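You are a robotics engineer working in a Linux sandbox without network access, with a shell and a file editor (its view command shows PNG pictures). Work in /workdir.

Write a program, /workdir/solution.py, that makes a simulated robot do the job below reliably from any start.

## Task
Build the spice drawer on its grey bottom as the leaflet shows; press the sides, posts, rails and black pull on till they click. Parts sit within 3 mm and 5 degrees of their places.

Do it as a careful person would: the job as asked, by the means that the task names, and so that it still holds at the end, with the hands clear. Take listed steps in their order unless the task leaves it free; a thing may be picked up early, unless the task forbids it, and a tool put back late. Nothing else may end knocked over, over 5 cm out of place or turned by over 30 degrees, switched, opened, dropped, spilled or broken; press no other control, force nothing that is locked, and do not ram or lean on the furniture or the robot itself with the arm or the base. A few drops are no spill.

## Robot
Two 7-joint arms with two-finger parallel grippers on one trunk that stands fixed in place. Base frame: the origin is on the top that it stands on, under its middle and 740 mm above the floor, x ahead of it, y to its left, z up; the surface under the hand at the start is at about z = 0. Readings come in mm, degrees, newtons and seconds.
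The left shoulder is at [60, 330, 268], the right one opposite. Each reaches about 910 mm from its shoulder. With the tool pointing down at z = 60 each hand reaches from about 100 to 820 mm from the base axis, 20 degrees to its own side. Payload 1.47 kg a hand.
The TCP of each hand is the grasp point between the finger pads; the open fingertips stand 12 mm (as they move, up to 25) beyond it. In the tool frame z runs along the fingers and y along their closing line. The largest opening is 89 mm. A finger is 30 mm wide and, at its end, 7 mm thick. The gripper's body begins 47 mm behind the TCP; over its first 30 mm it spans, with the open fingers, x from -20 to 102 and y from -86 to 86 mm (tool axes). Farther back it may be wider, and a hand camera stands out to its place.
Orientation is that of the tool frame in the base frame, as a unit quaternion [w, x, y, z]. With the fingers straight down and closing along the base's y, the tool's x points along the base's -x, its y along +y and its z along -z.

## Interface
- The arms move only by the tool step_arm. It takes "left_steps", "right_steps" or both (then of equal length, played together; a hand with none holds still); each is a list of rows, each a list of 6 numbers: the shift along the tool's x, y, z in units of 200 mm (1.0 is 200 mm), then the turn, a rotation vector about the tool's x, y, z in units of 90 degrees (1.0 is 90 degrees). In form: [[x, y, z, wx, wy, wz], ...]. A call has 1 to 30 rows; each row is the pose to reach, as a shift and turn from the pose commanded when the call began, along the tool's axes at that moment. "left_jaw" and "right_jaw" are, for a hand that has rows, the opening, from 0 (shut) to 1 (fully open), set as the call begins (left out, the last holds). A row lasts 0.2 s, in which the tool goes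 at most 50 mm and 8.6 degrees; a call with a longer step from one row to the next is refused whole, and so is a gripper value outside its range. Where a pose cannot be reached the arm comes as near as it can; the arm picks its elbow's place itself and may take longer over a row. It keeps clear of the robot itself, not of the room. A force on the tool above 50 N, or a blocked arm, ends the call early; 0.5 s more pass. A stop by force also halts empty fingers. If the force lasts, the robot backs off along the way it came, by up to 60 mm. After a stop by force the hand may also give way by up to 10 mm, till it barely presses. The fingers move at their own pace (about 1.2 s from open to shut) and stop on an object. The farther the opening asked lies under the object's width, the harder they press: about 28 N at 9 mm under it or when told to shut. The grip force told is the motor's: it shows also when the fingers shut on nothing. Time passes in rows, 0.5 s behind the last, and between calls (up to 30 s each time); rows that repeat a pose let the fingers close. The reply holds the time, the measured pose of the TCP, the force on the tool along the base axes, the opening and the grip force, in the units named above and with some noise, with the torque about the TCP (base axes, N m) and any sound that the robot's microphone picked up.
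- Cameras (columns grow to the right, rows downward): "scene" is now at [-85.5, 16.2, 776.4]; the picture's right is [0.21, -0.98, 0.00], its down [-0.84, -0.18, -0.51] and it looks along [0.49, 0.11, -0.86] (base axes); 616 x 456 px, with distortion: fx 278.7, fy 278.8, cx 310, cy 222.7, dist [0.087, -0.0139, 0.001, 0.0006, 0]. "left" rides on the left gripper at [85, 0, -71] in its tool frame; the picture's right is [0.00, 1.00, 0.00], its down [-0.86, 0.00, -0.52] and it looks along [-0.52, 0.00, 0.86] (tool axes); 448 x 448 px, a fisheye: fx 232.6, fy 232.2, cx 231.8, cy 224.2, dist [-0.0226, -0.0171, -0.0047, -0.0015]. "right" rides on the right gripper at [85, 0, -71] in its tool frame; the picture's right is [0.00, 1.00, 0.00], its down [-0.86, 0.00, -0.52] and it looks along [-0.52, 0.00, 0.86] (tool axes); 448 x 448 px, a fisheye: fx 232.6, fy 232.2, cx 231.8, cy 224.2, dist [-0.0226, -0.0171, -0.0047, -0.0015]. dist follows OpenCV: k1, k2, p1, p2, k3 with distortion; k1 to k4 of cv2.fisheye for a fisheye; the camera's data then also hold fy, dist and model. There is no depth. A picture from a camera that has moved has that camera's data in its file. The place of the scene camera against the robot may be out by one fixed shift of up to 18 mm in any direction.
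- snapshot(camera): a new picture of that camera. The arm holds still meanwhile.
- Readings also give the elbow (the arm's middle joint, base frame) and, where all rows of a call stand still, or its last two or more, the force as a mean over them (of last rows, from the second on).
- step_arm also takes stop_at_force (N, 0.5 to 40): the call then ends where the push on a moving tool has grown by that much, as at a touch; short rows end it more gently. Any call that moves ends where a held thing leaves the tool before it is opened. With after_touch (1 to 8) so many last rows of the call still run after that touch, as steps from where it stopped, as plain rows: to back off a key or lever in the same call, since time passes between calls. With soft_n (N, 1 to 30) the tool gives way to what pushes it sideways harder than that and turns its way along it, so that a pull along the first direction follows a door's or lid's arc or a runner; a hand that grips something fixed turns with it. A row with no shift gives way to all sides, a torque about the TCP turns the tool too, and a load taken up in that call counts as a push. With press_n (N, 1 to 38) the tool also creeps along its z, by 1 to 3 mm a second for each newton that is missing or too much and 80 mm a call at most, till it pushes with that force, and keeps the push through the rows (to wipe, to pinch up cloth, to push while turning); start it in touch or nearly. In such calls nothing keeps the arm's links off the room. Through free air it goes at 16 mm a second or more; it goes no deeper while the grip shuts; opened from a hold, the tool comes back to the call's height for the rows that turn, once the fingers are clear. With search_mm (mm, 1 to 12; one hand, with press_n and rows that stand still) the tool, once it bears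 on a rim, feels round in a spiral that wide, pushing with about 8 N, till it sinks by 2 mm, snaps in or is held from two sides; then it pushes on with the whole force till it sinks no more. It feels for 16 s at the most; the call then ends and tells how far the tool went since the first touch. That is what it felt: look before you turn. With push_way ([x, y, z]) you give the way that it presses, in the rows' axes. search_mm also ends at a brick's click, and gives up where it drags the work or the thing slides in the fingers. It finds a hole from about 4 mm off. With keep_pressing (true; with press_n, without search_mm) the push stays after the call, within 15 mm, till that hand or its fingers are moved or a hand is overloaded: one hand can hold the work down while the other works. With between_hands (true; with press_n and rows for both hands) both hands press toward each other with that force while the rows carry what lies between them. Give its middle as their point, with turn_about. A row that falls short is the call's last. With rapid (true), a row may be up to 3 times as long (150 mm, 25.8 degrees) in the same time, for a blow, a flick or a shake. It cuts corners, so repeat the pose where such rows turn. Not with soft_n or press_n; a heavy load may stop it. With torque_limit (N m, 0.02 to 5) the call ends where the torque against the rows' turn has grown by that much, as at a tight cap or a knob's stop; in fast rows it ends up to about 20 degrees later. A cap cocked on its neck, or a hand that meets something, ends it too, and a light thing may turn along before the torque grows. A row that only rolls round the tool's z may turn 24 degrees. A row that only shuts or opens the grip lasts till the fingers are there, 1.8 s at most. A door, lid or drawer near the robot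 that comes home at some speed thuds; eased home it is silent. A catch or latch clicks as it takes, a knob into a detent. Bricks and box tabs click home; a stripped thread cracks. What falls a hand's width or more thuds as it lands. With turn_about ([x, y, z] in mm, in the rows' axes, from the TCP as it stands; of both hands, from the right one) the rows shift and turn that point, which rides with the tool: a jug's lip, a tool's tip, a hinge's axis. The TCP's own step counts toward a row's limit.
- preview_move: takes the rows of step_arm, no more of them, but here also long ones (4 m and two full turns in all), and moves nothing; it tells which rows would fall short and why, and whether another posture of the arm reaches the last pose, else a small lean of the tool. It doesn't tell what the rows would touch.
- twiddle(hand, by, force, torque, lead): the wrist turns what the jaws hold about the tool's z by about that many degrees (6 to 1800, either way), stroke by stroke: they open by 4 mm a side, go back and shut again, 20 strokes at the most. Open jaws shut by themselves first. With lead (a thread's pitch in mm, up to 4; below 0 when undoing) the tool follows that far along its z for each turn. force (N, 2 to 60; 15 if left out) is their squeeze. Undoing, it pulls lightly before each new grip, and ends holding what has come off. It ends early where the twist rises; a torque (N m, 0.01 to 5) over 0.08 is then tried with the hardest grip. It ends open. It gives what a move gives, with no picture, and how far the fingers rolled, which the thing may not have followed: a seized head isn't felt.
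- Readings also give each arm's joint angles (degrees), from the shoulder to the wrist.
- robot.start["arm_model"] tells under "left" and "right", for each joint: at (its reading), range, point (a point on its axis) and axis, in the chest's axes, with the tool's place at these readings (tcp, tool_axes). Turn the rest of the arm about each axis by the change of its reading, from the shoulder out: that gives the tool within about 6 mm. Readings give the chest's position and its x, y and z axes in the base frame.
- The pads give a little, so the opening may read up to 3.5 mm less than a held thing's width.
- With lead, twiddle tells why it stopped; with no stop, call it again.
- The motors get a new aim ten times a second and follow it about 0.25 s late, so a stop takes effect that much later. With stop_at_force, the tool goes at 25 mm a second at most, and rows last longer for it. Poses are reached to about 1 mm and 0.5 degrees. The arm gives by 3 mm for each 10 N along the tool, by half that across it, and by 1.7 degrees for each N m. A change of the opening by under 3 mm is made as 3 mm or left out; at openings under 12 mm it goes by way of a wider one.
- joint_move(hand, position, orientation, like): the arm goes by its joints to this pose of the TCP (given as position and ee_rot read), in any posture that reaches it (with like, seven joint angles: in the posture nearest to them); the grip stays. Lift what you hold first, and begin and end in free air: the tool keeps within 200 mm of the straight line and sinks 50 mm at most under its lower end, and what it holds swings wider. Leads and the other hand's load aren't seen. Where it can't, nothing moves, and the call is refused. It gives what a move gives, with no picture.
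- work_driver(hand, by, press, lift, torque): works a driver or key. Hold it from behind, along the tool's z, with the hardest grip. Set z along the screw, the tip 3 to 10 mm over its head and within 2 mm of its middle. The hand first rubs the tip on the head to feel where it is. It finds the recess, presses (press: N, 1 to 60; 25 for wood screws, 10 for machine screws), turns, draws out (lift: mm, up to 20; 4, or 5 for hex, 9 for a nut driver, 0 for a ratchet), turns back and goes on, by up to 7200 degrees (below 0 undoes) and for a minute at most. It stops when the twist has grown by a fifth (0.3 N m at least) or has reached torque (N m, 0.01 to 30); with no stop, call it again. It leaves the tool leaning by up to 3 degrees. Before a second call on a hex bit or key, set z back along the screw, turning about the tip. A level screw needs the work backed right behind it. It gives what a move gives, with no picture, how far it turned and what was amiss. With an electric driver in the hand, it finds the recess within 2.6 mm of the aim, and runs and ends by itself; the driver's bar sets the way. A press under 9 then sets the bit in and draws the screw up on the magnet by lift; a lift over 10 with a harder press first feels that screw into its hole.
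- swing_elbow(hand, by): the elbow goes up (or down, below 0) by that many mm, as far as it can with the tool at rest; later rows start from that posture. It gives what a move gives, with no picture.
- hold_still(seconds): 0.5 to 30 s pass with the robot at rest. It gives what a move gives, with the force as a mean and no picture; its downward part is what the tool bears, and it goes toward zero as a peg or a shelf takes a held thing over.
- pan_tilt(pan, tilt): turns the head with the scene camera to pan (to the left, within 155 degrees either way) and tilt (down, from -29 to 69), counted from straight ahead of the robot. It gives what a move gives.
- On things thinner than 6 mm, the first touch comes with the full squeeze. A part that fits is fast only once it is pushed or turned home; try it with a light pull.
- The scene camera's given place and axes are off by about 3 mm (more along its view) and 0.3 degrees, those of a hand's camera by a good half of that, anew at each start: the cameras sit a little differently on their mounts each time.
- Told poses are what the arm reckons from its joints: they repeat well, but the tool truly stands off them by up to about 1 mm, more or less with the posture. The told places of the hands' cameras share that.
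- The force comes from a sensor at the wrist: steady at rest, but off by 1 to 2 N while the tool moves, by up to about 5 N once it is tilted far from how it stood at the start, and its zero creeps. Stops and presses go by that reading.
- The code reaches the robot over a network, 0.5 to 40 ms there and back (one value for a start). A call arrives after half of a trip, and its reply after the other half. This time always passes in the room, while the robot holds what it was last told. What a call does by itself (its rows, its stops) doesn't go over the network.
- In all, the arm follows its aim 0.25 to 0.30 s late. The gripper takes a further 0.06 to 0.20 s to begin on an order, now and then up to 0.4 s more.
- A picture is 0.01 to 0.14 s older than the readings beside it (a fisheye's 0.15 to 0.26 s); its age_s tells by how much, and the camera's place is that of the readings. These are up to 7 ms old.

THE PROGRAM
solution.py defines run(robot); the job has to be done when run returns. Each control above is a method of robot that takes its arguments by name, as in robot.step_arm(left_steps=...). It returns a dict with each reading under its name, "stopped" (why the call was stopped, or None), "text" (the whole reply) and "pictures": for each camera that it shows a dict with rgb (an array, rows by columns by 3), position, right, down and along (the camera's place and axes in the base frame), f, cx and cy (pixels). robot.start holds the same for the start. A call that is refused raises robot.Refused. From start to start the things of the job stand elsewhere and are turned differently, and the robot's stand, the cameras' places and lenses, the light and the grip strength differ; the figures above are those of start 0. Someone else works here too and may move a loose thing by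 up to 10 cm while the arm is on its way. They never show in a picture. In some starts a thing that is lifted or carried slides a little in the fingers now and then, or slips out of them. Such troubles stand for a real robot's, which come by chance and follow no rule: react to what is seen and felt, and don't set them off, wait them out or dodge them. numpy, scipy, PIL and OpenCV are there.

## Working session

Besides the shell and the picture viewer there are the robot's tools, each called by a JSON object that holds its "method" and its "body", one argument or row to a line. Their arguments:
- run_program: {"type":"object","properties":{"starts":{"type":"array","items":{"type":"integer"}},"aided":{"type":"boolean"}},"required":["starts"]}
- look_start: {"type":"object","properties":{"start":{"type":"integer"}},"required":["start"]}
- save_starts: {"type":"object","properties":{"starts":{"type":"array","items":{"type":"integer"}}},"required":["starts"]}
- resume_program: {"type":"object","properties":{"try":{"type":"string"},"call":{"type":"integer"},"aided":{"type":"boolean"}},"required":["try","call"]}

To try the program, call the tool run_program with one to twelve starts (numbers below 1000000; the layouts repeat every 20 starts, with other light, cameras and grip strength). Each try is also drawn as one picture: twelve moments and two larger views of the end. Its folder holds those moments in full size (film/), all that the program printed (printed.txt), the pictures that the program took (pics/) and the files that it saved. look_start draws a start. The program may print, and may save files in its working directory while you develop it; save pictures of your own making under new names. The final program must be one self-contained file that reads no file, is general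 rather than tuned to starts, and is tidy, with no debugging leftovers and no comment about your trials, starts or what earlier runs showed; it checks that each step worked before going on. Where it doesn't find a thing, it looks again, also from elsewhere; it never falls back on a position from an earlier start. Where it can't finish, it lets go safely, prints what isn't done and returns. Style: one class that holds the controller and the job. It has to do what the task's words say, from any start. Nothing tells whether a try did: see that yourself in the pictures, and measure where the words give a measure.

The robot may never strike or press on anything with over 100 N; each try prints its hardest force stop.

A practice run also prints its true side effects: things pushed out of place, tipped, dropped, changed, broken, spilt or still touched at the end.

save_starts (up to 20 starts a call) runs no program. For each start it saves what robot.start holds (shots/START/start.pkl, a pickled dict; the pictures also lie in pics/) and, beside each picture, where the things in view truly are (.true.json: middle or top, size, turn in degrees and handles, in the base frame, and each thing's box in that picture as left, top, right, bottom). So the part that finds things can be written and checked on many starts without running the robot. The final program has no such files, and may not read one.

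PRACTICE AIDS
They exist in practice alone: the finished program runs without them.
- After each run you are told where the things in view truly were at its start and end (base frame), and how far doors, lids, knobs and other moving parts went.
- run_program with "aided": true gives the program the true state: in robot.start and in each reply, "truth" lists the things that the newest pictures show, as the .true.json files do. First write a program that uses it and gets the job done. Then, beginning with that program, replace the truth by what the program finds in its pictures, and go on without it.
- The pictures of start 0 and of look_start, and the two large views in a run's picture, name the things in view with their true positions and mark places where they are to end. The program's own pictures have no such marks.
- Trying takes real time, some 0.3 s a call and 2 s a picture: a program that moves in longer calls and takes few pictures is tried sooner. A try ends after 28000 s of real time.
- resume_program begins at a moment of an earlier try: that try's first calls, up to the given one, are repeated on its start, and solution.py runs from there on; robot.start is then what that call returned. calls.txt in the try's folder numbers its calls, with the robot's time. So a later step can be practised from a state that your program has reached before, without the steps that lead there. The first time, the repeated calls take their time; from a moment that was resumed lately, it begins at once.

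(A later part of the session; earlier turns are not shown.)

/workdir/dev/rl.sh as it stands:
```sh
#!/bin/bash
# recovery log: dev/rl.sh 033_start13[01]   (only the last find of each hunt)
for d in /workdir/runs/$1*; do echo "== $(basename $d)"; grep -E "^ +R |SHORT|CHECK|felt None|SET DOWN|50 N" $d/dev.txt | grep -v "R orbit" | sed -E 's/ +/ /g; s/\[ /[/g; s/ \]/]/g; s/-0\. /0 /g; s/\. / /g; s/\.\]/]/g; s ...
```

{"method": "run_program", "body": {
  "starts": [78,79,80,81,82,83,84,85,86,87,88,92],
  "aided": true
}}

```text
start 78: the program ran to its end; ended at 1120 s after 850 calls; force stops 0; side effects: none; picture: runs/043_start78/film.png
truly, at the start (base frame, mm): drawer back middle [355.0, -282.0, 43.0], turned 0.0 degrees; oak drawer front middle [355.0, 499.0, 71.0], turned -180.0 degrees; oak divider middle [355.0, 302.0, 38.0], turned 0.0 degrees; oak divider middle [355.0, 342.0, 38.0], turned 0.0 degrees; oak divider middle [355.0, 382.0, 38.0], turned 0.0 degrees; walnut divider middle [355.0, -162.0, 38.0], turned 0.0 degrees; walnut divider middle [355.0, -202.0, 38.0], turned 0.0 degrees; walnut divider middle [355.0, -242.0, 38.0], turned 0.0 degrees; left drawer side middle [355.0, 260.0, 50.0], turned -90.0 degrees; right drawer side middle [355.0, -120.0, 50.0], turned -90.0 degrees; rail post middle [445.0, 435.0, 39.0], turned -90.0 degrees; rail post middle [490.0, 435.0, 39.0], turned -90.0 degrees; rail post middle [405.0, -335.0, 39.0], turned -90.0 degrees; rail post middle [460.0, -335.0, 39.0], turned -90.0 degrees; gallery rail middle [305.0, 433.0, 34.0], turned -90.0 degrees; gallery rail middle [305.0, -382.0, 34.0], turned -90.0 degrees
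truly, at the end (base frame, mm): drawer back middle [491.0, 70.0, 59.0], turned -90.0 degrees; oak drawer front middle [242.0, 71.0, 74.0], turned -90.0 degrees; oak divider middle [372.0, 12.0, 54.0], turned 0.0 degrees; oak divider middle [372.0, 70.0, 54.0], turned 0.0 degrees; oak divider middle [373.0, 129.0, 54.0], turned 0.0 degrees; walnut divider middle [429.0, 71.0, 54.0], turned -90.0 degrees; walnut divider middle [372.0, 70.0, 54.0], turned -90.0 degrees; walnut divider middle [316.0, 71.0, 54.0], turned -90.0 degrees; left drawer side middle [373.0, 194.0, 54.0], turned -90.0 degrees; right drawer side middle [373.0, -54.0, 54.0], turned -90.0 degrees; rail post middle [288.0, 194.0, 99.0], turned -158.0 degrees; rail post middle [458.0, 194.0, 99.0], turned -91.0 degrees; rail post middle [288.0, -54.0, 99.0], turned 63.0 degrees; rail post middle [458.0, -54.0, 99.0], turned -90.0 degrees; gallery rail middle [373.0, 194.0, 118.0], turned -90.0 degrees; gallery rail middle [373.0, -54.0, 118.0], turned -90.0 degrees
The drawer is built.

start 79: the program ran to its end; ended at 3782 s after 1496 calls; force stops 0; side effects: none; picture: runs/043_start79/film.png
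truly, at the start (base frame, mm): drawer back middle [355.0, -332.0, 43.0], turned 0.0 degrees; oak drawer front middle [355.0, 449.0, 71.0], turned 180.0 degrees; oak divider middle [355.0, 252.0, 38.0], turned 0.0 degrees; oak divider middle [355.0, 292.0, 38.0], turned 0.0 degrees; oak divider middle [355.0, 332.0, 38.0], turned 0.0 degrees; walnut divider middle [355.0, -212.0, 38.0], turned 0.0 degrees; walnut divider middle [355.0, -252.0, 38.0], turned 0.0 degrees; walnut divider middle [355.0, -292.0, 38.0], turned 0.0 degrees; left drawer side middle [355.0, 210.0, 50.0], turned -90.0 degrees; right drawer side middle [355.0, -170.0, 50.0], turned -90.0 degrees; rail post middle [445.0, 385.0, 39.0], turned -90.0 degrees; rail post middle [490.0, 385.0, 39.0], turned -90.0 degrees; rail post middle [405.0, -385.0, 39.0], turned -90.0 degrees; rail post middle [460.0, -385.0, 39.0], turned -90.0 degrees; gallery rail middle [305.0, 383.0, 34.0], turned -90.0 degrees; gallery rail middle [305.0, -432.0, 34.0], turned -90.0 degrees
truly, at the end (base frame, mm): drawer back middle [492.0, 19.0, 59.0], turned -90.0 degrees; oak drawer front middle [242.0, 21.0, 74.0], turned -90.0 degrees; oak divider middle [373.0, -38.0, 54.0], turned 0.0 degrees; oak divider middle [373.0, 20.0, 54.0], turned 0.0 degrees; oak divider middle [373.0, 78.0, 54.0], turned 0.0 degrees; walnut divider middle [430.0, 20.0, 54.0], turned -90.0 degrees; walnut divider middle [374.0, 20.0, 54.0], turned -90.0 degrees; walnut divider middle [356.0, -292.0, 38.0], turned 0.0 degrees; left drawer side middle [374.0, 144.0, 54.0], turned -90.0 degrees; right drawer side middle [373.0, -104.0, 54.0], turned -90.0 degrees; rail post middle [445.0, 385.0, 39.0], turned -90.0 degrees; rail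 post middle [405.0, -385.0, 39.0], turned -90.0 degrees; rail post middle [460.0, -385.0, 39.0], turned -90.0 degrees; gallery rail middle [305.0, 383.0, 34.0], turned -90.0 degrees; gallery rail middle [305.0, -432.0, 34.0], turned -90.0 degrees; edge pull middle [285.0, -383.0, 32.0], turned 0.0 degrees
The drawer is not finished: the walnut divider 3 cannot be picked up. Parts that are not in: walnut divider 3, post 1, post 2, post 3, post 4, left rail, right rail, pull.

start 80: the program ran to its end; ended at 2664 s after 1319 calls; force stops 0; side effects: none; picture: runs/043_start80/film.png
truly, at the start (base frame, mm): drawer back middle [355.0, -232.0, 43.0], turned 0.0 degrees; oak drawer front middle [355.0, 549.0, 71.0], turned 180.0 degrees; oak divider middle [355.0, 352.0, 38.0], turned 0.0 degrees; oak divider middle [355.0, 392.0, 38.0], turned 0.0 degrees; oak divider middle [355.0, 432.0, 38.0], turned 0.0 degrees; walnut divider middle [355.0, -112.0, 38.0], turned 0.0 degrees; walnut divider middle [355.0, -152.0, 38.0], turned 0.0 degrees; walnut divider middle [355.0, -192.0, 38.0], turned 0.0 degrees; left drawer side middle [355.0, 310.0, 50.0], turned -90.0 degrees; right drawer side middle [355.0, -70.0, 50.0], turned -90.0 degrees; rail post middle [445.0, 485.0, 39.0], turned -90.0 degrees; rail post middle [490.0, 485.0, 39.0], turned -90.0 degrees; rail post middle [405.0, -285.0, 39.0], turned -90.0 degrees; rail post middle [460.0, -285.0, 39.0], turned -90.0 degrees; gallery rail middle [305.0, 483.0, 34.0], turned -90.0 degrees; gallery rail middle [305.0, -332.0, 34.0], turned -90.0 degrees
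truly, at the end (base frame, mm): drawer back middle [491.0, 120.0, 59.0], turned -90.0 degrees; oak drawer front middle [242.0, 120.0, 74.0], turned -90.0 degrees; oak divider middle [373.0, 62.0, 54.0], turned 0.0 degrees; oak divider middle [373.0, 120.0, 54.0], turned 0.0 degrees; oak divider middle [373.0, 179.0, 54.0], turned 0.0 degrees; walnut divider middle [429.0, 120.0, 54.0], turned -90.0 degrees; walnut divider middle [373.0, 120.0, 54.0], turned -90.0 degrees; walnut divider middle [316.0, 120.0, 54.0], turned -90.0 degrees; left drawer side middle [373.0, 244.0, 54.0], turned -90.0 degrees; right drawer side middle [373.0, -4.0, 54.0], turned -90.0 degrees; rail post middle [458.0, 244.0, 99.0], turned -90.0 degrees; rail post middle [288.0, -4.0, 99.0], turned -90.0 degrees; rail post middle [458.0, -4.0, 99.0], turned -90.0 degrees; gallery rail middle [373.0, 244.0, 118.0], turned -90.0 degrees; gallery rail middle [373.0, -4.0, 118.0], turned -90.0 degrees; edge pull middle [226.0, 120.0, 119.0], turned -90.0 degrees
The drawer is built.

start 81: the program ran to its end; ended at 1812 s after 1128 calls; force stops 0; side effects: none; picture: runs/043_start81/film.png
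truly, at the start (base frame, mm): drawer back middle [355.0, -232.0, 43.0], turned 0.0 degrees; oak drawer front middle [355.0, 549.0, 71.0], turned 180.0 degrees; oak divider middle [355.0, 352.0, 38.0], turned 0.0 degrees; oak divider middle [355.0, 392.0, 38.0], turned 0.0 degrees; oak divider middle [355.0, 432.0, 38.0], turned 0.0 degrees; walnut divider middle [355.0, -112.0, 38.0], turned 0.0 degrees; walnut divider middle [355.0, -152.0, 38.0], turned 0.0 degrees; walnut divider middle [355.0, -192.0, 38.0], turned 0.0 degrees; left drawer side middle [355.0, 310.0, 50.0], turned -90.0 degrees; right drawer side middle [355.0, -70.0, 50.0], turned -90.0 degrees; rail post middle [445.0, 485.0, 39.0], turned -90.0 degrees; rail post middle [490.0, 485.0, 39.0], turned -90.0 degrees; rail post middle [405.0, -285.0, 39.0], turned -90.0 degrees; rail post middle [460.0, -285.0, 39.0], turned -90.0 degrees; gallery rail middle [305.0, 483.0, 34.0], turned -90.0 degrees; gallery rail middle [305.0, -332.0, 34.0], turned -90.0 degrees
truly, at the end (base frame, mm): drawer back middle [475.0, 88.0, 75.0], turned -103.0 degrees; oak drawer front middle [222.0, 106.0, 72.0], turned -96.0 degrees; oak divider middle [376.0, 35.0, 34.0], turned 1.0 degrees; oak divider middle [374.0, 141.0, 34.0], turned 1.0 degrees; oak divider middle [345.0, 142.0, 66.0], turned 9.0 degrees; walnut divider middle [381.0, 91.0, 66.0], turned -90.0 degrees; walnut divider middle [351.0, -152.0, 38.0], turned 180.0 degrees; walnut divider middle [355.0, -192.0, 38.0], turned 0.0 degrees; left drawer side middle [367.0, 212.0, 61.0], turned -103.0 degrees; right drawer side middle [340.0, -45.0, 31.0], turned -90.0 degrees; rail post middle [445.0, 485.0, 39.0], turned -90.0 degrees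; rail post middle [405.0, -285.0, 39.0], turned -90.0 degrees; rail post middle [460.0, -285.0, 39.0], turned -90.0 degrees; gallery rail middle [305.0, 483.0, 34.0], turned -90.0 degrees; gallery rail middle [305.0, -332.0, 34.0], turned -90.0 degrees; edge pull middle [285.0, -283.0, 32.0], turned 0.0 degrees
The drawer is not finished: the drawer is not to be made out. Parts that are not in: walnut divider 2, walnut divider 3, post 1, post 2, post 3, post 4, left rail, right rail, pull.

start 82: the program ran to its end; ended at 1352 s after 944 calls; force stops 0; side effects: none; picture: runs/043_start82/film.png
truly, at the start (base frame, mm): drawer back middle [305.0, -182.0, 43.0], turned 0.0 degrees; oak drawer front middle [305.0, 599.0, 71.0], turned 180.0 degrees; oak divider middle [305.0, 402.0, 38.0], turned 0.0 degrees; oak divider middle [305.0, 442.0, 38.0], turned 0.0 degrees; oak divider middle [305.0, 482.0, 38.0], turned 0.0 degrees; walnut divider middle [305.0, -62.0, 38.0], turned 0.0 degrees; walnut divider middle [305.0, -102.0, 38.0], turned 0.0 degrees; walnut divider middle [305.0, -142.0, 38.0], turned 0.0 degrees; left drawer side middle [305.0, 360.0, 50.0], turned -90.0 degrees; right drawer side middle [305.0, -20.0, 50.0], turned -90.0 degrees; rail post middle [395.0, 535.0, 39.0], turned -90.0 degrees; rail post middle [440.0, 535.0, 39.0], turned -90.0 degrees; rail post middle [355.0, -235.0, 39.0], turned -90.0 degrees; rail post middle [410.0, -235.0, 39.0], turned -90.0 degrees; gallery rail middle [255.0, 533.0, 34.0], turned -90.0 degrees; gallery rail middle [255.0, -282.0, 34.0], turned -90.0 degrees
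truly, at the end (base frame, mm): drawer back middle [441.0, 170.0, 59.0], turned -90.0 degrees; oak drawer front middle [192.0, 170.0, 74.0], turned -90.0 degrees; oak divider middle [322.0, 112.0, 54.0], turned 0.0 degrees; oak divider middle [322.0, 170.0, 54.0], turned 0.0 degrees; oak divider middle [322.0, 229.0, 54.0], turned 0.0 degrees; walnut divider middle [379.0, 171.0, 54.0], turned -90.0 degrees; walnut divider middle [322.0, 170.0, 54.0], turned -90.0 degrees; walnut divider middle [266.0, 170.0, 54.0], turned -90.0 degrees; left drawer side middle [323.0, 294.0, 54.0], turned -90.0 degrees; right drawer side middle [323.0, 46.0, 54.0], turned -90.0 degrees; rail post middle [408.0, 294.0, 99.0], turned -90.0 degrees; rail post middle [238.0, 46.0, 99.0], turned -90.0 degrees; rail post middle [408.0, 46.0, 99.0], turned -90.0 degrees; gallery rail middle [323.0, 294.0, 118.0], turned -90.0 degrees; gallery rail middle [323.0, 46.0, 118.0], turned -90.0 degrees; edge pull middle [176.0, 170.0, 119.0], turned -90.0 degrees
The drawer is built.

start 83: the program ran to its end; ended at 4391 s after 1944 calls; force stops 1, the hardest at 50 N; side effects: none; picture: runs/043_start83/film.png
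truly, at the start (base frame, mm): drawer back middle [355.0, -232.0, 43.0], turned 0.0 degrees; oak drawer front middle [355.0, 549.0, 71.0], turned 180.0 degrees; oak divider middle [355.0, 352.0, 38.0], turned 0.0 degrees; oak divider middle [355.0, 392.0, 38.0], turned 0.0 degrees; oak divider middle [355.0, 432.0, 38.0], turned 0.0 degrees; walnut divider middle [355.0, -112.0, 38.0], turned 0.0 degrees; walnut divider middle [355.0, -152.0, 38.0], turned 0.0 degrees; walnut divider middle [355.0, -192.0, 38.0], turned 0.0 degrees; left drawer side middle [355.0, 310.0, 50.0], turned -90.0 degrees; right drawer side middle [355.0, -70.0, 50.0], turned -90.0 degrees; rail post middle [445.0, 485.0, 39.0], turned -90.0 degrees; rail post middle [490.0, 485.0, 39.0], turned -90.0 degrees; rail post middle [405.0, -285.0, 39.0], turned -90.0 degrees; rail post middle [460.0, -285.0, 39.0], turned -90.0 degrees; gallery rail middle [305.0, 483.0, 34.0], turned -90.0 degrees; gallery rail middle [305.0, -332.0, 34.0], turned -90.0 degrees
truly, at the end (base frame, mm): drawer back middle [491.0, 120.0, 59.0], turned -90.0 degrees; oak drawer front middle [242.0, 120.0, 74.0], turned -90.0 degrees; oak divider middle [372.0, 61.0, 54.0], turned 0.0 degrees; oak divider middle [372.0, 120.0, 54.0], turned 0.0 degrees; oak divider middle [372.0, 178.0, 54.0], turned 0.0 degrees; walnut divider middle [429.0, 120.0, 54.0], turned -90.0 degrees; walnut divider middle [373.0, 120.0, 54.0], turned -90.0 degrees; walnut divider middle [315.0, 119.0, 54.0], turned -90.0 degrees; left drawer side middle [373.0, 244.0, 54.0], turned -90.0 degrees; right drawer side middle [373.0, -4.0, 54.0], turned -90.0 degrees; rail post middle [423.0, 522.0, 20.0], turned 68.0 degrees; rail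 post middle [490.0, 485.0, 39.0], turned -90.0 degrees; rail post middle [288.0, -4.0, 99.0], turned 165.0 degrees; rail post middle [458.0, -4.0, 99.0], turned -90.0 degrees; gallery rail middle [305.0, 483.0, 34.0], turned -90.0 degrees; gallery rail middle [305.0, -332.0, 34.0], turned -90.0 degrees
The drawer is not finished: the post 3 cannot be picked up. Parts that are not in: post 3, post 4, left rail, right rail, pull.

start 84: the program ran to its end; ended at 3698 s after 1597 calls; force stops 0; side effects: none; picture: runs/043_start84/film.png
truly, at the start (base frame, mm): drawer back middle [355.0, -332.0, 43.0], turned 0.0 degrees; oak drawer front middle [355.0, 449.0, 71.0], turned 180.0 degrees; oak divider middle [355.0, 252.0, 38.0], turned 0.0 degrees; oak divider middle [355.0, 292.0, 38.0], turned 0.0 degrees; oak divider middle [355.0, 332.0, 38.0], turned 0.0 degrees; walnut divider middle [355.0, -212.0, 38.0], turned 0.0 degrees; walnut divider middle [355.0, -252.0, 38.0], turned 0.0 degrees; walnut divider middle [355.0, -292.0, 38.0], turned 0.0 degrees; left drawer side middle [355.0, 210.0, 50.0], turned -90.0 degrees; right drawer side middle [355.0, -170.0, 50.0], turned -90.0 degrees; rail post middle [445.0, 385.0, 39.0], turned -90.0 degrees; rail post middle [490.0, 385.0, 39.0], turned -90.0 degrees; rail post middle [405.0, -385.0, 39.0], turned -90.0 degrees; rail post middle [460.0, -385.0, 39.0], turned -90.0 degrees; gallery rail middle [305.0, 383.0, 34.0], turned -90.0 degrees; gallery rail middle [305.0, -432.0, 34.0], turned -90.0 degrees
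truly, at the end (base frame, mm): drawer back middle [492.0, 19.0, 59.0], turned -90.0 degrees; oak drawer front middle [242.0, 19.0, 74.0], turned -90.0 degrees; oak divider middle [373.0, -39.0, 54.0], turned 0.0 degrees; oak divider middle [373.0, 19.0, 54.0], turned 0.0 degrees; oak divider middle [373.0, 78.0, 54.0], turned 0.0 degrees; walnut divider middle [429.0, 19.0, 54.0], turned -90.0 degrees; walnut divider middle [373.0, 20.0, 54.0], turned -90.0 degrees; walnut divider middle [317.0, 19.0, 54.0], turned -90.0 degrees; left drawer side middle [373.0, 144.0, 54.0], turned -90.0 degrees; right drawer side middle [373.0, -105.0, 54.0], turned -90.0 degrees; rail post middle [445.0, 385.0, 39.0], turned -90.0 degrees; rail post middle [490.0, 385.0, 39.0], turned -90.0 degrees; rail post middle [323.0, -186.0, 35.0], turned -90.0 degrees; rail post middle [460.0, -385.0, 39.0], turned -90.0 degrees; gallery rail middle [305.0, 383.0, 34.0], turned -90.0 degrees; gallery rail middle [305.0, -432.0, 34.0], turned -90.0 degrees
The drawer is not finished: the post 1 is not to be found. Parts that are not in: post 1, post 2, post 3, post 4, left rail, right rail, pull.

start 85: the program ran to its end; ended at 1725 s after 916 calls; force stops 0; side effects: none; picture: runs/043_start85/film.png
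truly, at the start (base frame, mm): drawer back middle [355.0, -232.0, 43.0], turned 0.0 degrees; oak drawer front middle [355.0, 549.0, 71.0], turned 180.0 degrees; oak divider middle [355.0, 352.0, 38.0], turned 0.0 degrees; oak divider middle [355.0, 392.0, 38.0], turned 0.0 degrees; oak divider middle [355.0, 432.0, 38.0], turned 0.0 degrees; walnut divider middle [355.0, -112.0, 38.0], turned 0.0 degrees; walnut divider middle [355.0, -152.0, 38.0], turned 0.0 degrees; walnut divider middle [355.0, -192.0, 38.0], turned 0.0 degrees; left drawer side middle [355.0, 310.0, 50.0], turned -90.0 degrees; right drawer side middle [355.0, -70.0, 50.0], turned -90.0 degrees; rail post middle [445.0, 485.0, 39.0], turned -90.0 degrees; rail post middle [490.0, 485.0, 39.0], turned -90.0 degrees; rail post middle [405.0, -285.0, 39.0], turned -90.0 degrees; rail post middle [460.0, -285.0, 39.0], turned -90.0 degrees; gallery rail middle [305.0, 483.0, 34.0], turned -90.0 degrees; gallery rail middle [305.0, -332.0, 34.0], turned -90.0 degrees
truly, at the end (base frame, mm): drawer back middle [491.0, 119.0, 59.0], turned -90.0 degrees; oak drawer front middle [242.0, 120.0, 74.0], turned -90.0 degrees; oak divider middle [372.0, 61.0, 54.0], turned 0.0 degrees; oak divider middle [372.0, 119.0, 54.0], turned 0.0 degrees; oak divider middle [373.0, 178.0, 54.0], turned 0.0 degrees; walnut divider middle [429.0, 119.0, 54.0], turned -90.0 degrees; walnut divider middle [373.0, 119.0, 54.0], turned -90.0 degrees; walnut divider middle [316.0, 120.0, 54.0], turned -90.0 degrees; left drawer side middle [373.0, 244.0, 54.0], turned -90.0 degrees; right drawer side middle [373.0, -5.0, 54.0], turned -90.0 degrees; rail post middle [409.0, 489.0, 20.0], turned 23.0 degrees; rail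 post middle [490.0, 485.0, 39.0], turned -90.0 degrees; rail post middle [288.0, -4.0, 99.0], turned -90.0 degrees; rail post middle [458.0, -5.0, 99.0], turned -90.0 degrees; gallery rail middle [232.0, -141.0, 30.0], turned 90.0 degrees; gallery rail middle [305.0, -332.0, 34.0], turned -90.0 degrees
The drawer is not finished: it found no way there; nothing moved. Parts that are not in: post 3, post 4, left rail, right rail, pull.

start 86: the program did not end by itself; ended at 611 s after 393 calls; force stops 0; side effects: none; picture: runs/043_start86/film.png
truly, at the start (base frame, mm): drawer back middle [355.0, -232.0, 43.0], turned 0.0 degrees; oak drawer front middle [355.0, 549.0, 71.0], turned 180.0 degrees; oak divider middle [355.0, 352.0, 38.0], turned 0.0 degrees; oak divider middle [355.0, 392.0, 38.0], turned 0.0 degrees; oak divider middle [355.0, 432.0, 38.0], turned 0.0 degrees; walnut divider middle [355.0, -112.0, 38.0], turned 0.0 degrees; walnut divider middle [355.0, -152.0, 38.0], turned 0.0 degrees; walnut divider middle [355.0, -192.0, 38.0], turned 0.0 degrees; left drawer side middle [355.0, 310.0, 50.0], turned -90.0 degrees; right drawer side middle [355.0, -70.0, 50.0], turned -90.0 degrees; rail post middle [445.0, 485.0, 39.0], turned -90.0 degrees; rail post middle [490.0, 485.0, 39.0], turned -90.0 degrees; rail post middle [405.0, -285.0, 39.0], turned -90.0 degrees; rail post middle [460.0, -285.0, 39.0], turned -90.0 degrees; gallery rail middle [305.0, 483.0, 34.0], turned -90.0 degrees; gallery rail middle [305.0, -332.0, 34.0], turned -90.0 degrees
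truly, at the end (base frame, mm): drawer back middle [491.0, 120.0, 59.0], turned -90.0 degrees; oak drawer front middle [242.0, 121.0, 74.0], turned -90.0 degrees; oak divider middle [356.0, 310.0, 30.0], turned 0.0 degrees; oak divider middle [355.0, 392.0, 38.0], turned 0.0 degrees; oak divider middle [355.0, 432.0, 38.0], turned 0.0 degrees; walnut divider middle [355.0, -112.0, 38.0], turned 0.0 degrees; walnut divider middle [355.0, -152.0, 38.0], turned 0.0 degrees; walnut divider middle [355.0, -192.0, 38.0], turned 0.0 degrees; left drawer side middle [373.0, 244.0, 54.0], turned -90.0 degrees; right drawer side middle [373.0, -4.0, 54.0], turned -90.0 degrees; rail post middle [445.0, 485.0, 39.0], turned -96.0 degrees; rail post middle [490.0, 485.0, 39.0], turned -90.0 degrees; rail post middle [405.0, -285.0, 39.0], turned -90.0 degrees; rail post middle [460.0, -285.0, 39.0], turned -90.0 degrees; gallery rail middle [305.0, 483.0, 34.0], turned -90.0 degrees; gallery rail middle [305.0, -332.0, 34.0], turned -90.0 degrees

start 87: the program ran to its end; ended at 1842 s after 1122 calls; force stops 2, the hardest at 50 N; side effects: none; picture: runs/043_start87/film.png
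truly, at the start (base frame, mm): drawer back middle [355.0, -232.0, 43.0], turned 0.0 degrees; oak drawer front middle [355.0, 549.0, 71.0], turned 180.0 degrees; oak divider middle [355.0, 352.0, 38.0], turned 0.0 degrees; oak divider middle [355.0, 392.0, 38.0], turned 0.0 degrees; oak divider middle [355.0, 432.0, 38.0], turned 0.0 degrees; walnut divider middle [355.0, -112.0, 38.0], turned 0.0 degrees; walnut divider middle [355.0, -152.0, 38.0], turned 0.0 degrees; walnut divider middle [355.0, -192.0, 38.0], turned 0.0 degrees; left drawer side middle [355.0, 310.0, 50.0], turned -90.0 degrees; right drawer side middle [355.0, -70.0, 50.0], turned -90.0 degrees; rail post middle [445.0, 485.0, 39.0], turned -90.0 degrees; rail post middle [490.0, 485.0, 39.0], turned -90.0 degrees; rail post middle [405.0, -285.0, 39.0], turned -90.0 degrees; rail post middle [460.0, -285.0, 39.0], turned -90.0 degrees; gallery rail middle [305.0, 483.0, 34.0], turned -90.0 degrees; gallery rail middle [305.0, -332.0, 34.0], turned -90.0 degrees
truly, at the end (base frame, mm): drawer back middle [491.0, 119.0, 59.0], turned -90.0 degrees; oak drawer front middle [242.0, 120.0, 74.0], turned -90.0 degrees; oak divider middle [373.0, 61.0, 54.0], turned 0.0 degrees; oak divider middle [373.0, 119.0, 54.0], turned 0.0 degrees; oak divider middle [373.0, 178.0, 54.0], turned 0.0 degrees; walnut divider middle [429.0, 119.0, 54.0], turned -90.0 degrees; walnut divider middle [372.0, 119.0, 54.0], turned -90.0 degrees; walnut divider middle [316.0, 119.0, 54.0], turned -90.0 degrees; left drawer side middle [373.0, 244.0, 54.0], turned -90.0 degrees; right drawer side middle [373.0, -4.0, 54.0], turned -90.0 degrees; rail post middle [458.0, 244.0, 99.0], turned -90.0 degrees;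 rail post middle [288.0, -4.0, 99.0], turned -134.0 degrees; rail post middle [458.0, -4.0, 99.0], turned -89.0 degrees; gallery rail middle [373.0, 244.0, 118.0], turned -90.0 degrees; gallery rail middle [373.0, -4.0, 118.0], turned 90.0 degrees; edge pull middle [226.0, 120.0, 119.0], turned -90.0 degrees
The drawer is not finished: the right hand cannot get to its place. Parts that are not in: pull.

start 88: the program ran to its end; ended at 2849 s after 1418 calls; force stops 1, the hardest at 57 N; side effects: none; picture: runs/043_start88/film.png
truly, at the start (base frame, mm): drawer back middle [305.0, -182.0, 43.0], turned 0.0 degrees; oak drawer front middle [305.0, 599.0, 71.0], turned 180.0 degrees; oak divider middle [305.0, 402.0, 38.0], turned 0.0 degrees; oak divider middle [305.0, 442.0, 38.0], turned 0.0 degrees; oak divider middle [305.0, 482.0, 38.0], turned 0.0 degrees; walnut divider middle [305.0, -62.0, 38.0], turned 0.0 degrees; walnut divider middle [305.0, -102.0, 38.0], turned 0.0 degrees; walnut divider middle [305.0, -142.0, 38.0], turned 0.0 degrees; left drawer side middle [305.0, 360.0, 50.0], turned -90.0 degrees; right drawer side middle [305.0, -20.0, 50.0], turned -90.0 degrees; rail post middle [395.0, 535.0, 39.0], turned -90.0 degrees; rail post middle [440.0, 535.0, 39.0], turned -90.0 degrees; rail post middle [355.0, -235.0, 39.0], turned -90.0 degrees; rail post middle [410.0, -235.0, 39.0], turned -90.0 degrees; gallery rail middle [255.0, 533.0, 34.0], turned -90.0 degrees; gallery rail middle [255.0, -282.0, 34.0], turned -90.0 degrees
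truly, at the end (base frame, mm): drawer back middle [441.0, 170.0, 59.0], turned -90.0 degrees; oak drawer front middle [192.0, 170.0, 74.0], turned -90.0 degrees; oak divider middle [323.0, 111.0, 54.0], turned 0.0 degrees; oak divider middle [323.0, 170.0, 54.0], turned 0.0 degrees; oak divider middle [323.0, 228.0, 54.0], turned 0.0 degrees; walnut divider middle [379.0, 170.0, 54.0], turned -90.0 degrees; walnut divider middle [323.0, 170.0, 54.0], turned -90.0 degrees; walnut divider middle [267.0, 170.0, 54.0], turned -90.0 degrees; left drawer side middle [323.0, 294.0, 54.0], turned -90.0 degrees; right drawer side middle [323.0, 46.0, 54.0], turned -90.0 degrees; rail post middle [395.0, 535.0, 39.0], turned -90.0 degrees; rail post middle [440.0, 535.0, 39.0], turned -90.0 degrees; rail post middle [238.0, 46.0, 99.0], turned -90.0 degrees; rail post middle [414.0, 17.0, 20.0], turned -8.0 degrees; gallery rail middle [255.0, 533.0, 34.0], turned -90.0 degrees; gallery rail middle [255.0, -282.0, 34.0], turned -90.0 degrees
The drawer is not finished: the post 2 cannot be picked up. Parts that are not in: post 2, post 3, post 4, left rail, right rail, pull.

start 92: the program ran to its end; ended at 2386 s after 787 calls; force stops 0; side effects: none; picture: runs/043_start92/film.png
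truly, at the start (base frame, mm): drawer back middle [305.0, -132.0, 43.0], turned 0.0 degrees; oak drawer front middle [305.0, 649.0, 71.0], turned 180.0 degrees; oak divider middle [305.0, 452.0, 38.0], turned 0.0 degrees; oak divider middle [305.0, 492.0, 38.0], turned 0.0 degrees; oak divider middle [305.0, 532.0, 38.0], turned 0.0 degrees; walnut divider middle [305.0, -12.0, 38.0], turned 0.0 degrees; walnut divider middle [305.0, -52.0, 38.0], turned 0.0 degrees; walnut divider middle [305.0, -92.0, 38.0], turned 0.0 degrees; left drawer side middle [305.0, 410.0, 50.0], turned -90.0 degrees; right drawer side middle [305.0, 30.0, 50.0], turned -90.0 degrees; rail post middle [395.0, 585.0, 39.0], turned -90.0 degrees; rail post middle [440.0, 585.0, 39.0], turned -90.0 degrees; rail post middle [355.0, -185.0, 39.0], turned -90.0 degrees; rail post middle [410.0, -185.0, 39.0], turned -90.0 degrees; gallery rail middle [255.0, 583.0, 34.0], turned -90.0 degrees; gallery rail middle [255.0, -232.0, 34.0], turned -90.0 degrees
truly, at the end (base frame, mm): drawer back middle [441.0, 220.0, 59.0], turned -90.0 degrees; oak drawer front middle [192.0, 219.0, 74.0], turned -90.0 degrees; oak divider middle [310.0, 381.0, 25.0], turned -1.0 degrees; oak divider middle [305.0, 492.0, 38.0], turned 0.0 degrees; oak divider middle [305.0, 532.0, 38.0], turned 0.0 degrees; walnut divider middle [305.0, -12.0, 38.0], turned 0.0 degrees; walnut divider middle [305.0, -52.0, 38.0], turned 0.0 degrees; walnut divider middle [305.0, -92.0, 38.0], turned 0.0 degrees; left drawer side middle [323.0, 344.0, 54.0], turned -90.0 degrees; right drawer side middle [323.0, 96.0, 54.0], turned -90.0 degrees; rail post middle [355.0, -185.0, 39.0], turned -90.0 degrees; rail post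 middle [410.0, -185.0, 39.0], turned -90.0 degrees; gallery rail middle [255.0, 583.0, 34.0], turned -90.0 degrees; gallery rail middle [255.0, -232.0, 34.0], turned -90.0 degrees; edge pull middle [235.0, -183.0, 32.0], turned 0.0 degrees
The drawer is not finished: the oak divider 1 cannot be picked up. Parts that are not in: oak divider 1, oak divider 2, oak divider 3, walnut divider 1, walnut divider 2, walnut divider 3, post 1, post 2, post 3, post 4, left rail, right rail, pull.
```

```bash
cd /workdir; for s in 78 79 80 81 82 83 84 85 86 87 88 92; do head -1 runs/043_start$s/dev.txt; done; cat runs/043_start86/printed.txt; tail -5 runs/043_start86/dev.txt | cut -c1-150; tail -2 runs/043_start86/calls.txt; for s in 79 92 84; do bash dev/rl.sh 043_start$s; done | cut -c1-230
```

```text
plan ['post 3', 'right side', 'post 1']
plan ['oak divider 2', 'pull', 'left rail']
plan ['front', 'pull', 'left rail']
plan ['right side', 'pull', 'left side']
plan ['walnut divider 2', 'front', 'left side']
plan ['front', 'post 3', 'post 1']
plan ['walnut divider 2', 'post 1', 'post 2']
plan ['walnut divider 3', 'post 3', 'oak divider 1']
plan ['pull', 'oak divider 1', 'front']
plan ['right rail', 'post 1', 'pull']
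plan ['left side', 'walnut divider 2', 'walnut divider 3']
plan ['oak divider 3', 'walnut divider 1', 'oak divider 1']
   NOT HOLDING in fit_part 88.7
  R retrieve oak divider 1 #372
  R orbit #383 [-17. 213. 169.]
  R   found [-17. 190.  -1.  92.  -0.  -0.] share 0.68 err [-0.6  0.5  0.1] tilt 90
  R orbit #393 [-17. 190.  94.]
392 609.4 s snapshot
393 611.0 s step_arm
== 043_start79
 DROPPED oak divider 2 #230 [4 -5 -53 8 -2 4]
 retrieve oak divider 2 #230
 found [-15 288 19 0 0 -4] 0.50 e[-0.7 0.2 0.3] tilt 0 (3) | grasp #251 c1.9 w 6 open 27 depth 12 lean 0 tilt 0 | snatch True 6.0 short 0.4 | hang True #263 6.0 | in hand [-0.3 0.4 -0.6 -1.3 0 -0] 0.55 | take_over True #280 6.0  |
 found [-11 273 8 0 0 0] 0.48 e[0.6 0.4 1.3] tilt 0 (3) | retrieved False 190 s
 retrieve oak divider 2 #346
 found [-12 273 8 0 0 0] 0.47 e[0 0 1.1] tilt 0 (3) | retrieved False 35 s | felt None
 retrieve walnut divider 3 #558
 found [-28 -212 -2 -90 0 -21] 0.60 e[0.7 -0.3 -1.2] tilt 90 (3) | grasp #579 c6.5 w 45 open 65 depth 5 lean 0 tilt 0 | snatch True 44.8 short 0.5 | hang False #592 46.1
 found [-59 -66 70 85 20 -14] 0.55 e[-0.2 -0.1 -1.4] tilt 85 (3) | grasp #613 c2.4 w 45 open 66 depth 19 lean 0 tilt 20 | snatch True 44.8 short -0.4 | hang True #625 6.0 | in hand [0.2 1.2 -0.3 -0.3 -0.2 -0.1] 0.60 | take_over Tr
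 found [-13 -312 11 6 0 0] 0.40 e[0.3 -0.6 4.2] tilt 0 (9) | grasp #725 c0.9 w 6 open 27 depth 19 lean 0 tilt 6 | snatch True 6.0 short -0.3 | SET DOWN #729
 found [-17 -312 12 6 0 0] 0.38 e[0.1 -0.5 4.7] tilt 0 (9) | grasp #810 c4.1 w 6 open 27 depth 20 lean 0 tilt 3 | snatch True 6.0 short 0.2 | SET DOWN #814
 found [-17 -311 12 6 0 0] 0.38 e[1 -0.1 4.9] tilt 0 (7) | grasp #885 c4.6 w 6 open 27 depth 18 lean 0 tilt 6 | snatch True 6.0 short -0.2 | SET DOWN #889
 found [-16 -311 13 6 0 0] 0.38 e[0.2 0.1 5.7] tilt 0 (9) | drag #970 [-2 3 -0] c1.3 tilt 3
 found [-18 -312 11 5 0 0] 0.40 e[-0.1 0.2 3.6] tilt 0 (9) | grasp #1036 c6.5 w 6 open 27 depth 20 lean 0 tilt 5 | snatch True 6.0 short -0.4 | SET DOWN #1040
 found [-18 -311 12 6 0 0] 0.39 e[0.4 -0.1 4.9] tilt 0 (9) | drag #1121 [-4 4 -0] c1.4 tilt 4
 found [-21 -312 11 5 0 0] 0.40 e[0.7 -0.9 4.3] tilt 0 (9) | drag #1187 [-1 -1 -0] c1.0 tilt 0
 found [-21 -312 12 5 0 0] 0.39 e[-0.2 -1 5.1] tilt 0 (15) | drag #1293 [1 1 0] c0.9 tilt 2
 found [-20 -312 12 5 0 0] 0.39 e[0.8 -0.8 5.1] tilt 0 (15) | grasp #1399 c6.4 w 6 open 28 depth 20 lean 0 tilt 2 | snatch True 6.0 short -0.1 | SET DOWN #1403
 found [-17 -312 11 6 0 -0] 0.40 e[0 -0.5 4.1] tilt 0 (9) | drag #1490 [-1 -5 0] c1.5 tilt 1
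== 043_start92
 DROPPED oak divider 1 #175 [0 -6 -70 1 -3 -3]
 retrieve oak divider 1 #175
 found [-19 213 0 91 0 -1] 0.67 e[0.8 -0.3 0.5] tilt 90 (3) | grasp #196 c5.7 w 45 open 63 depth 7 lean 0 tilt 1 | snatch True 44.9 short -0.1 | hang False #204 26.5
 found [145 -202 4 5 -1 -90] 0.49 e[163.2 -361.3 10] tilt 73 (3) | grasp #225 c0.9 w 6 open 26 depth 19 lean 0 tilt 5 | snatch False 25.8 short -0.3
 found [148 -274 5 175 1 -91] 0.56 e[166.2 -433.6 11.3] tilt 73 (4) | grasp #261 c0.8 w 6 open 27 depth 20 lean 0 tilt 6 | snatch False 26.9 short 0.3
 found [148 -260 5 175 -1 -91] 0.55 e[166.3 -419.6 10.6] tilt 73 (3) | grasp #287 c2.1 w 6 open 27 depth 18 lean 0 tilt 5 | snatch False 26.9 short -0.5
 found [148 -293 6 174 -2 -90] 0.57 e[166.3 -452.9 11.8] tilt 73 (4) | grasp #323 c2.7 w 6 open 27 depth 21 lean 0 tilt 6 | snatch False 26.9 short 0.4
 found [148 -257 5 174 1 -91] 0.54 e[166.5 -416.4 10.6] tilt 73 (6) | grasp #369 c3.5 w 6 open 28 depth 18 lean 0 tilt 6 | snatch False 27.9 short 13.9
 found [148 -300 5 174 -1 -91] 0.55 e[166.6 -459.6 11.5] tilt 73 (6) | grasp #415 c2.7 w 6 open 27 depth 20 lean 0 tilt 6 | snatch False 26.9 short -0.3
 found [148 -291 5 175 -1 -91] 0.54 e[166.6 -450.6 11.1] tilt 73 (9) | grasp #481 c5.1 w 6 open 23 depth 21 lean 0 tilt 6 | snatch False 22.8 short -0.5
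 found [148 -267 6 174 0 -91] 0.53 e[166.4 -427.1 12.1] tilt 73 (10) | grasp #557 c6.3 w 6 open 27 depth 20 lean 0 tilt 6 | snatch False 26.9 short 11.0
 found [148 -234 5 -6 -2 -91] 0.61 e[166.4 -393.2 11.4] tilt 73 (14) | grasp #663 c5.4 w 6 open 28 depth 19 lean 0 tilt 6 | snatch False 27.9 short 7.4
 found [147 -293 5 175 -1 -91] 0.56 e[166.2 -453 10.8] tilt 73 (6) | drag #709 [-1 8 -0] c1.5 tilt 1
 found [148 -264 5 -174 0 89] 0.53 e[166.4 -423.4 11.1] tilt 73 (10) | drag #783 [3 2 -0] c1.2 tilt 2
== 043_start84
 | felt None
 DROPPED walnut divider 2 #350 [-8 1 -68 11 1 4]
 retrieve walnut divider 2 #350
 found [-23 -286 6 65 0 -2] 0.63 e[0 0.4 0.1] tilt 68 (3) | drag #371 [-5 27 -0] c7.3 tilt 3
 found [-27 -259 -1 90 0 -2] 0.57 e[0.4 0.6 -0.5] tilt 90 (3) | grasp #397 c1.0 w 45 open 64 depth 17 lean 0 tilt 0 | snatch True 44.7 short -0.3 | hang True #409 6.1 | in hand [-0.4 -1.8 -0.1 -0.9 -0.1 0.2] 0.59 | take_over True 
 found [-15 -271 8 0 0 180] 0.50 e[0.5 0.9 0.7] tilt 0 (3) | retrieved False 269 s | felt None
 DROPPED post 1 #602 [-84 -199 -134 0 0 -0]
 retrieve post 1 #602
 found [113 -128 56 135 -9 0] 0.47 e[163.5 77.1 51.8] tilt 0 (7) | grasp #653 c13.5 w 10 open 23 depth 8 lean 8 tilt 7 | snatch False 22.9 short 0.2
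 found [251 -561 -27 -90 9 84] 0.41 e[164.1 -156.6 -35.4] tilt 0 (40) | grasp #990 c17.5 w 10 open 26 depth 6 lean 5 tilt 4 | snatch False 26.1 short -0.1
 found [242 -574 -28 -13 -1 -100] 0.41 e[154.7 -169.5 -36.4] tilt 0 (6) | drag #1036 [7 26 -0] c14.3 tilt 6
 found [242 -573 -28 -79 1 -99] 0.42 e[154.7 -168.1 -36.1] tilt 0 (12) | drag #1122 [-2 25 0] c13.6 tilt 7
 found [243 -578 -29 -92 -1 -101] 0.42 e[155.7 -173.2 -37.5] tilt 0 (12) | drag #1208 [-5 16 0] c13.9 tilt 7
 found [243 -574 -29 -87 -1 -98] 0.41 e[155.4 -169.6 -37.2] tilt 0 (15) | drag #1314 [-1 11 -0] c16.6 tilt 7
 found [242 -573 -29 -6 -1 -104] 0.41 e[154.9 -168.6 -36.6] tilt 0 (20) | drag #1460 [-10 13 -0] c13.4 tilt 7
 found [242 -574 -28 -18 1 -98] 0.42 e[154.7 -169.9 -35.7] tilt 0 (19)
```

```bash
cd /workdir; ls; ls dev; cp dev/sol.py solution.py; wc -l solution.py; free -m
```

```text
data
dev
pics
runs
shots
solution.py
start0
v
aided.py
aided2.py
aided3.py
b1.py
b2.py
ba.py
base.py
bench.py
c1.py
c2.py
cal0.npy
calls.py
cam.py
cases.py
data.py
drops.py
dump.py
e1.py
e2.py
e3.py
e4.py
e5.py
e6.py
ed1.py
ed2.py
ed3.py
ed4.py
ed5.py
ed6.py
ed7.py
ex.sh
found_c.pkl
found_c0.pkl
found_h.pkl
found_h0.pkl
g1.py
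h1.py
h2.py
k1.py
kin.py
lg.sh
lint.py
log.sh
mock.py
ov.sh
p1.py
p2.py
pics.py
pk.sh
po.py
pr.py
r2.py
r3.py
rec.py
rect.py
replay.py
rl.sh
s1.py
s2.py
s3.py
s4.py
s5.py
s6.py
scene.py
search.py
show.py
sl.py
sol.py
sol_v1.py
sol_v10.py
sol_v2.py
sol_v3.py
sol_v4.py
sol_v5.py
sol_v6.py
sol_v7.py
sol_v8.py
sol_v9.py
state.pkl
state.py
sv.py
t1.py
t2.py
t3.py
t4.py
t5.py
t6.py
t7.py
t8.py
tr.py
views.py
vis.py
x1.py
x10.py
x2.py
x3.py
x4.py
x5.py
x6.py
x7.py
x8.py
x9.py
1427 solution.py
               total        used        free      shared  buff/cache   available
Mem:            3984         310        3711          13         173        3673
Swap:              0           0           0
```

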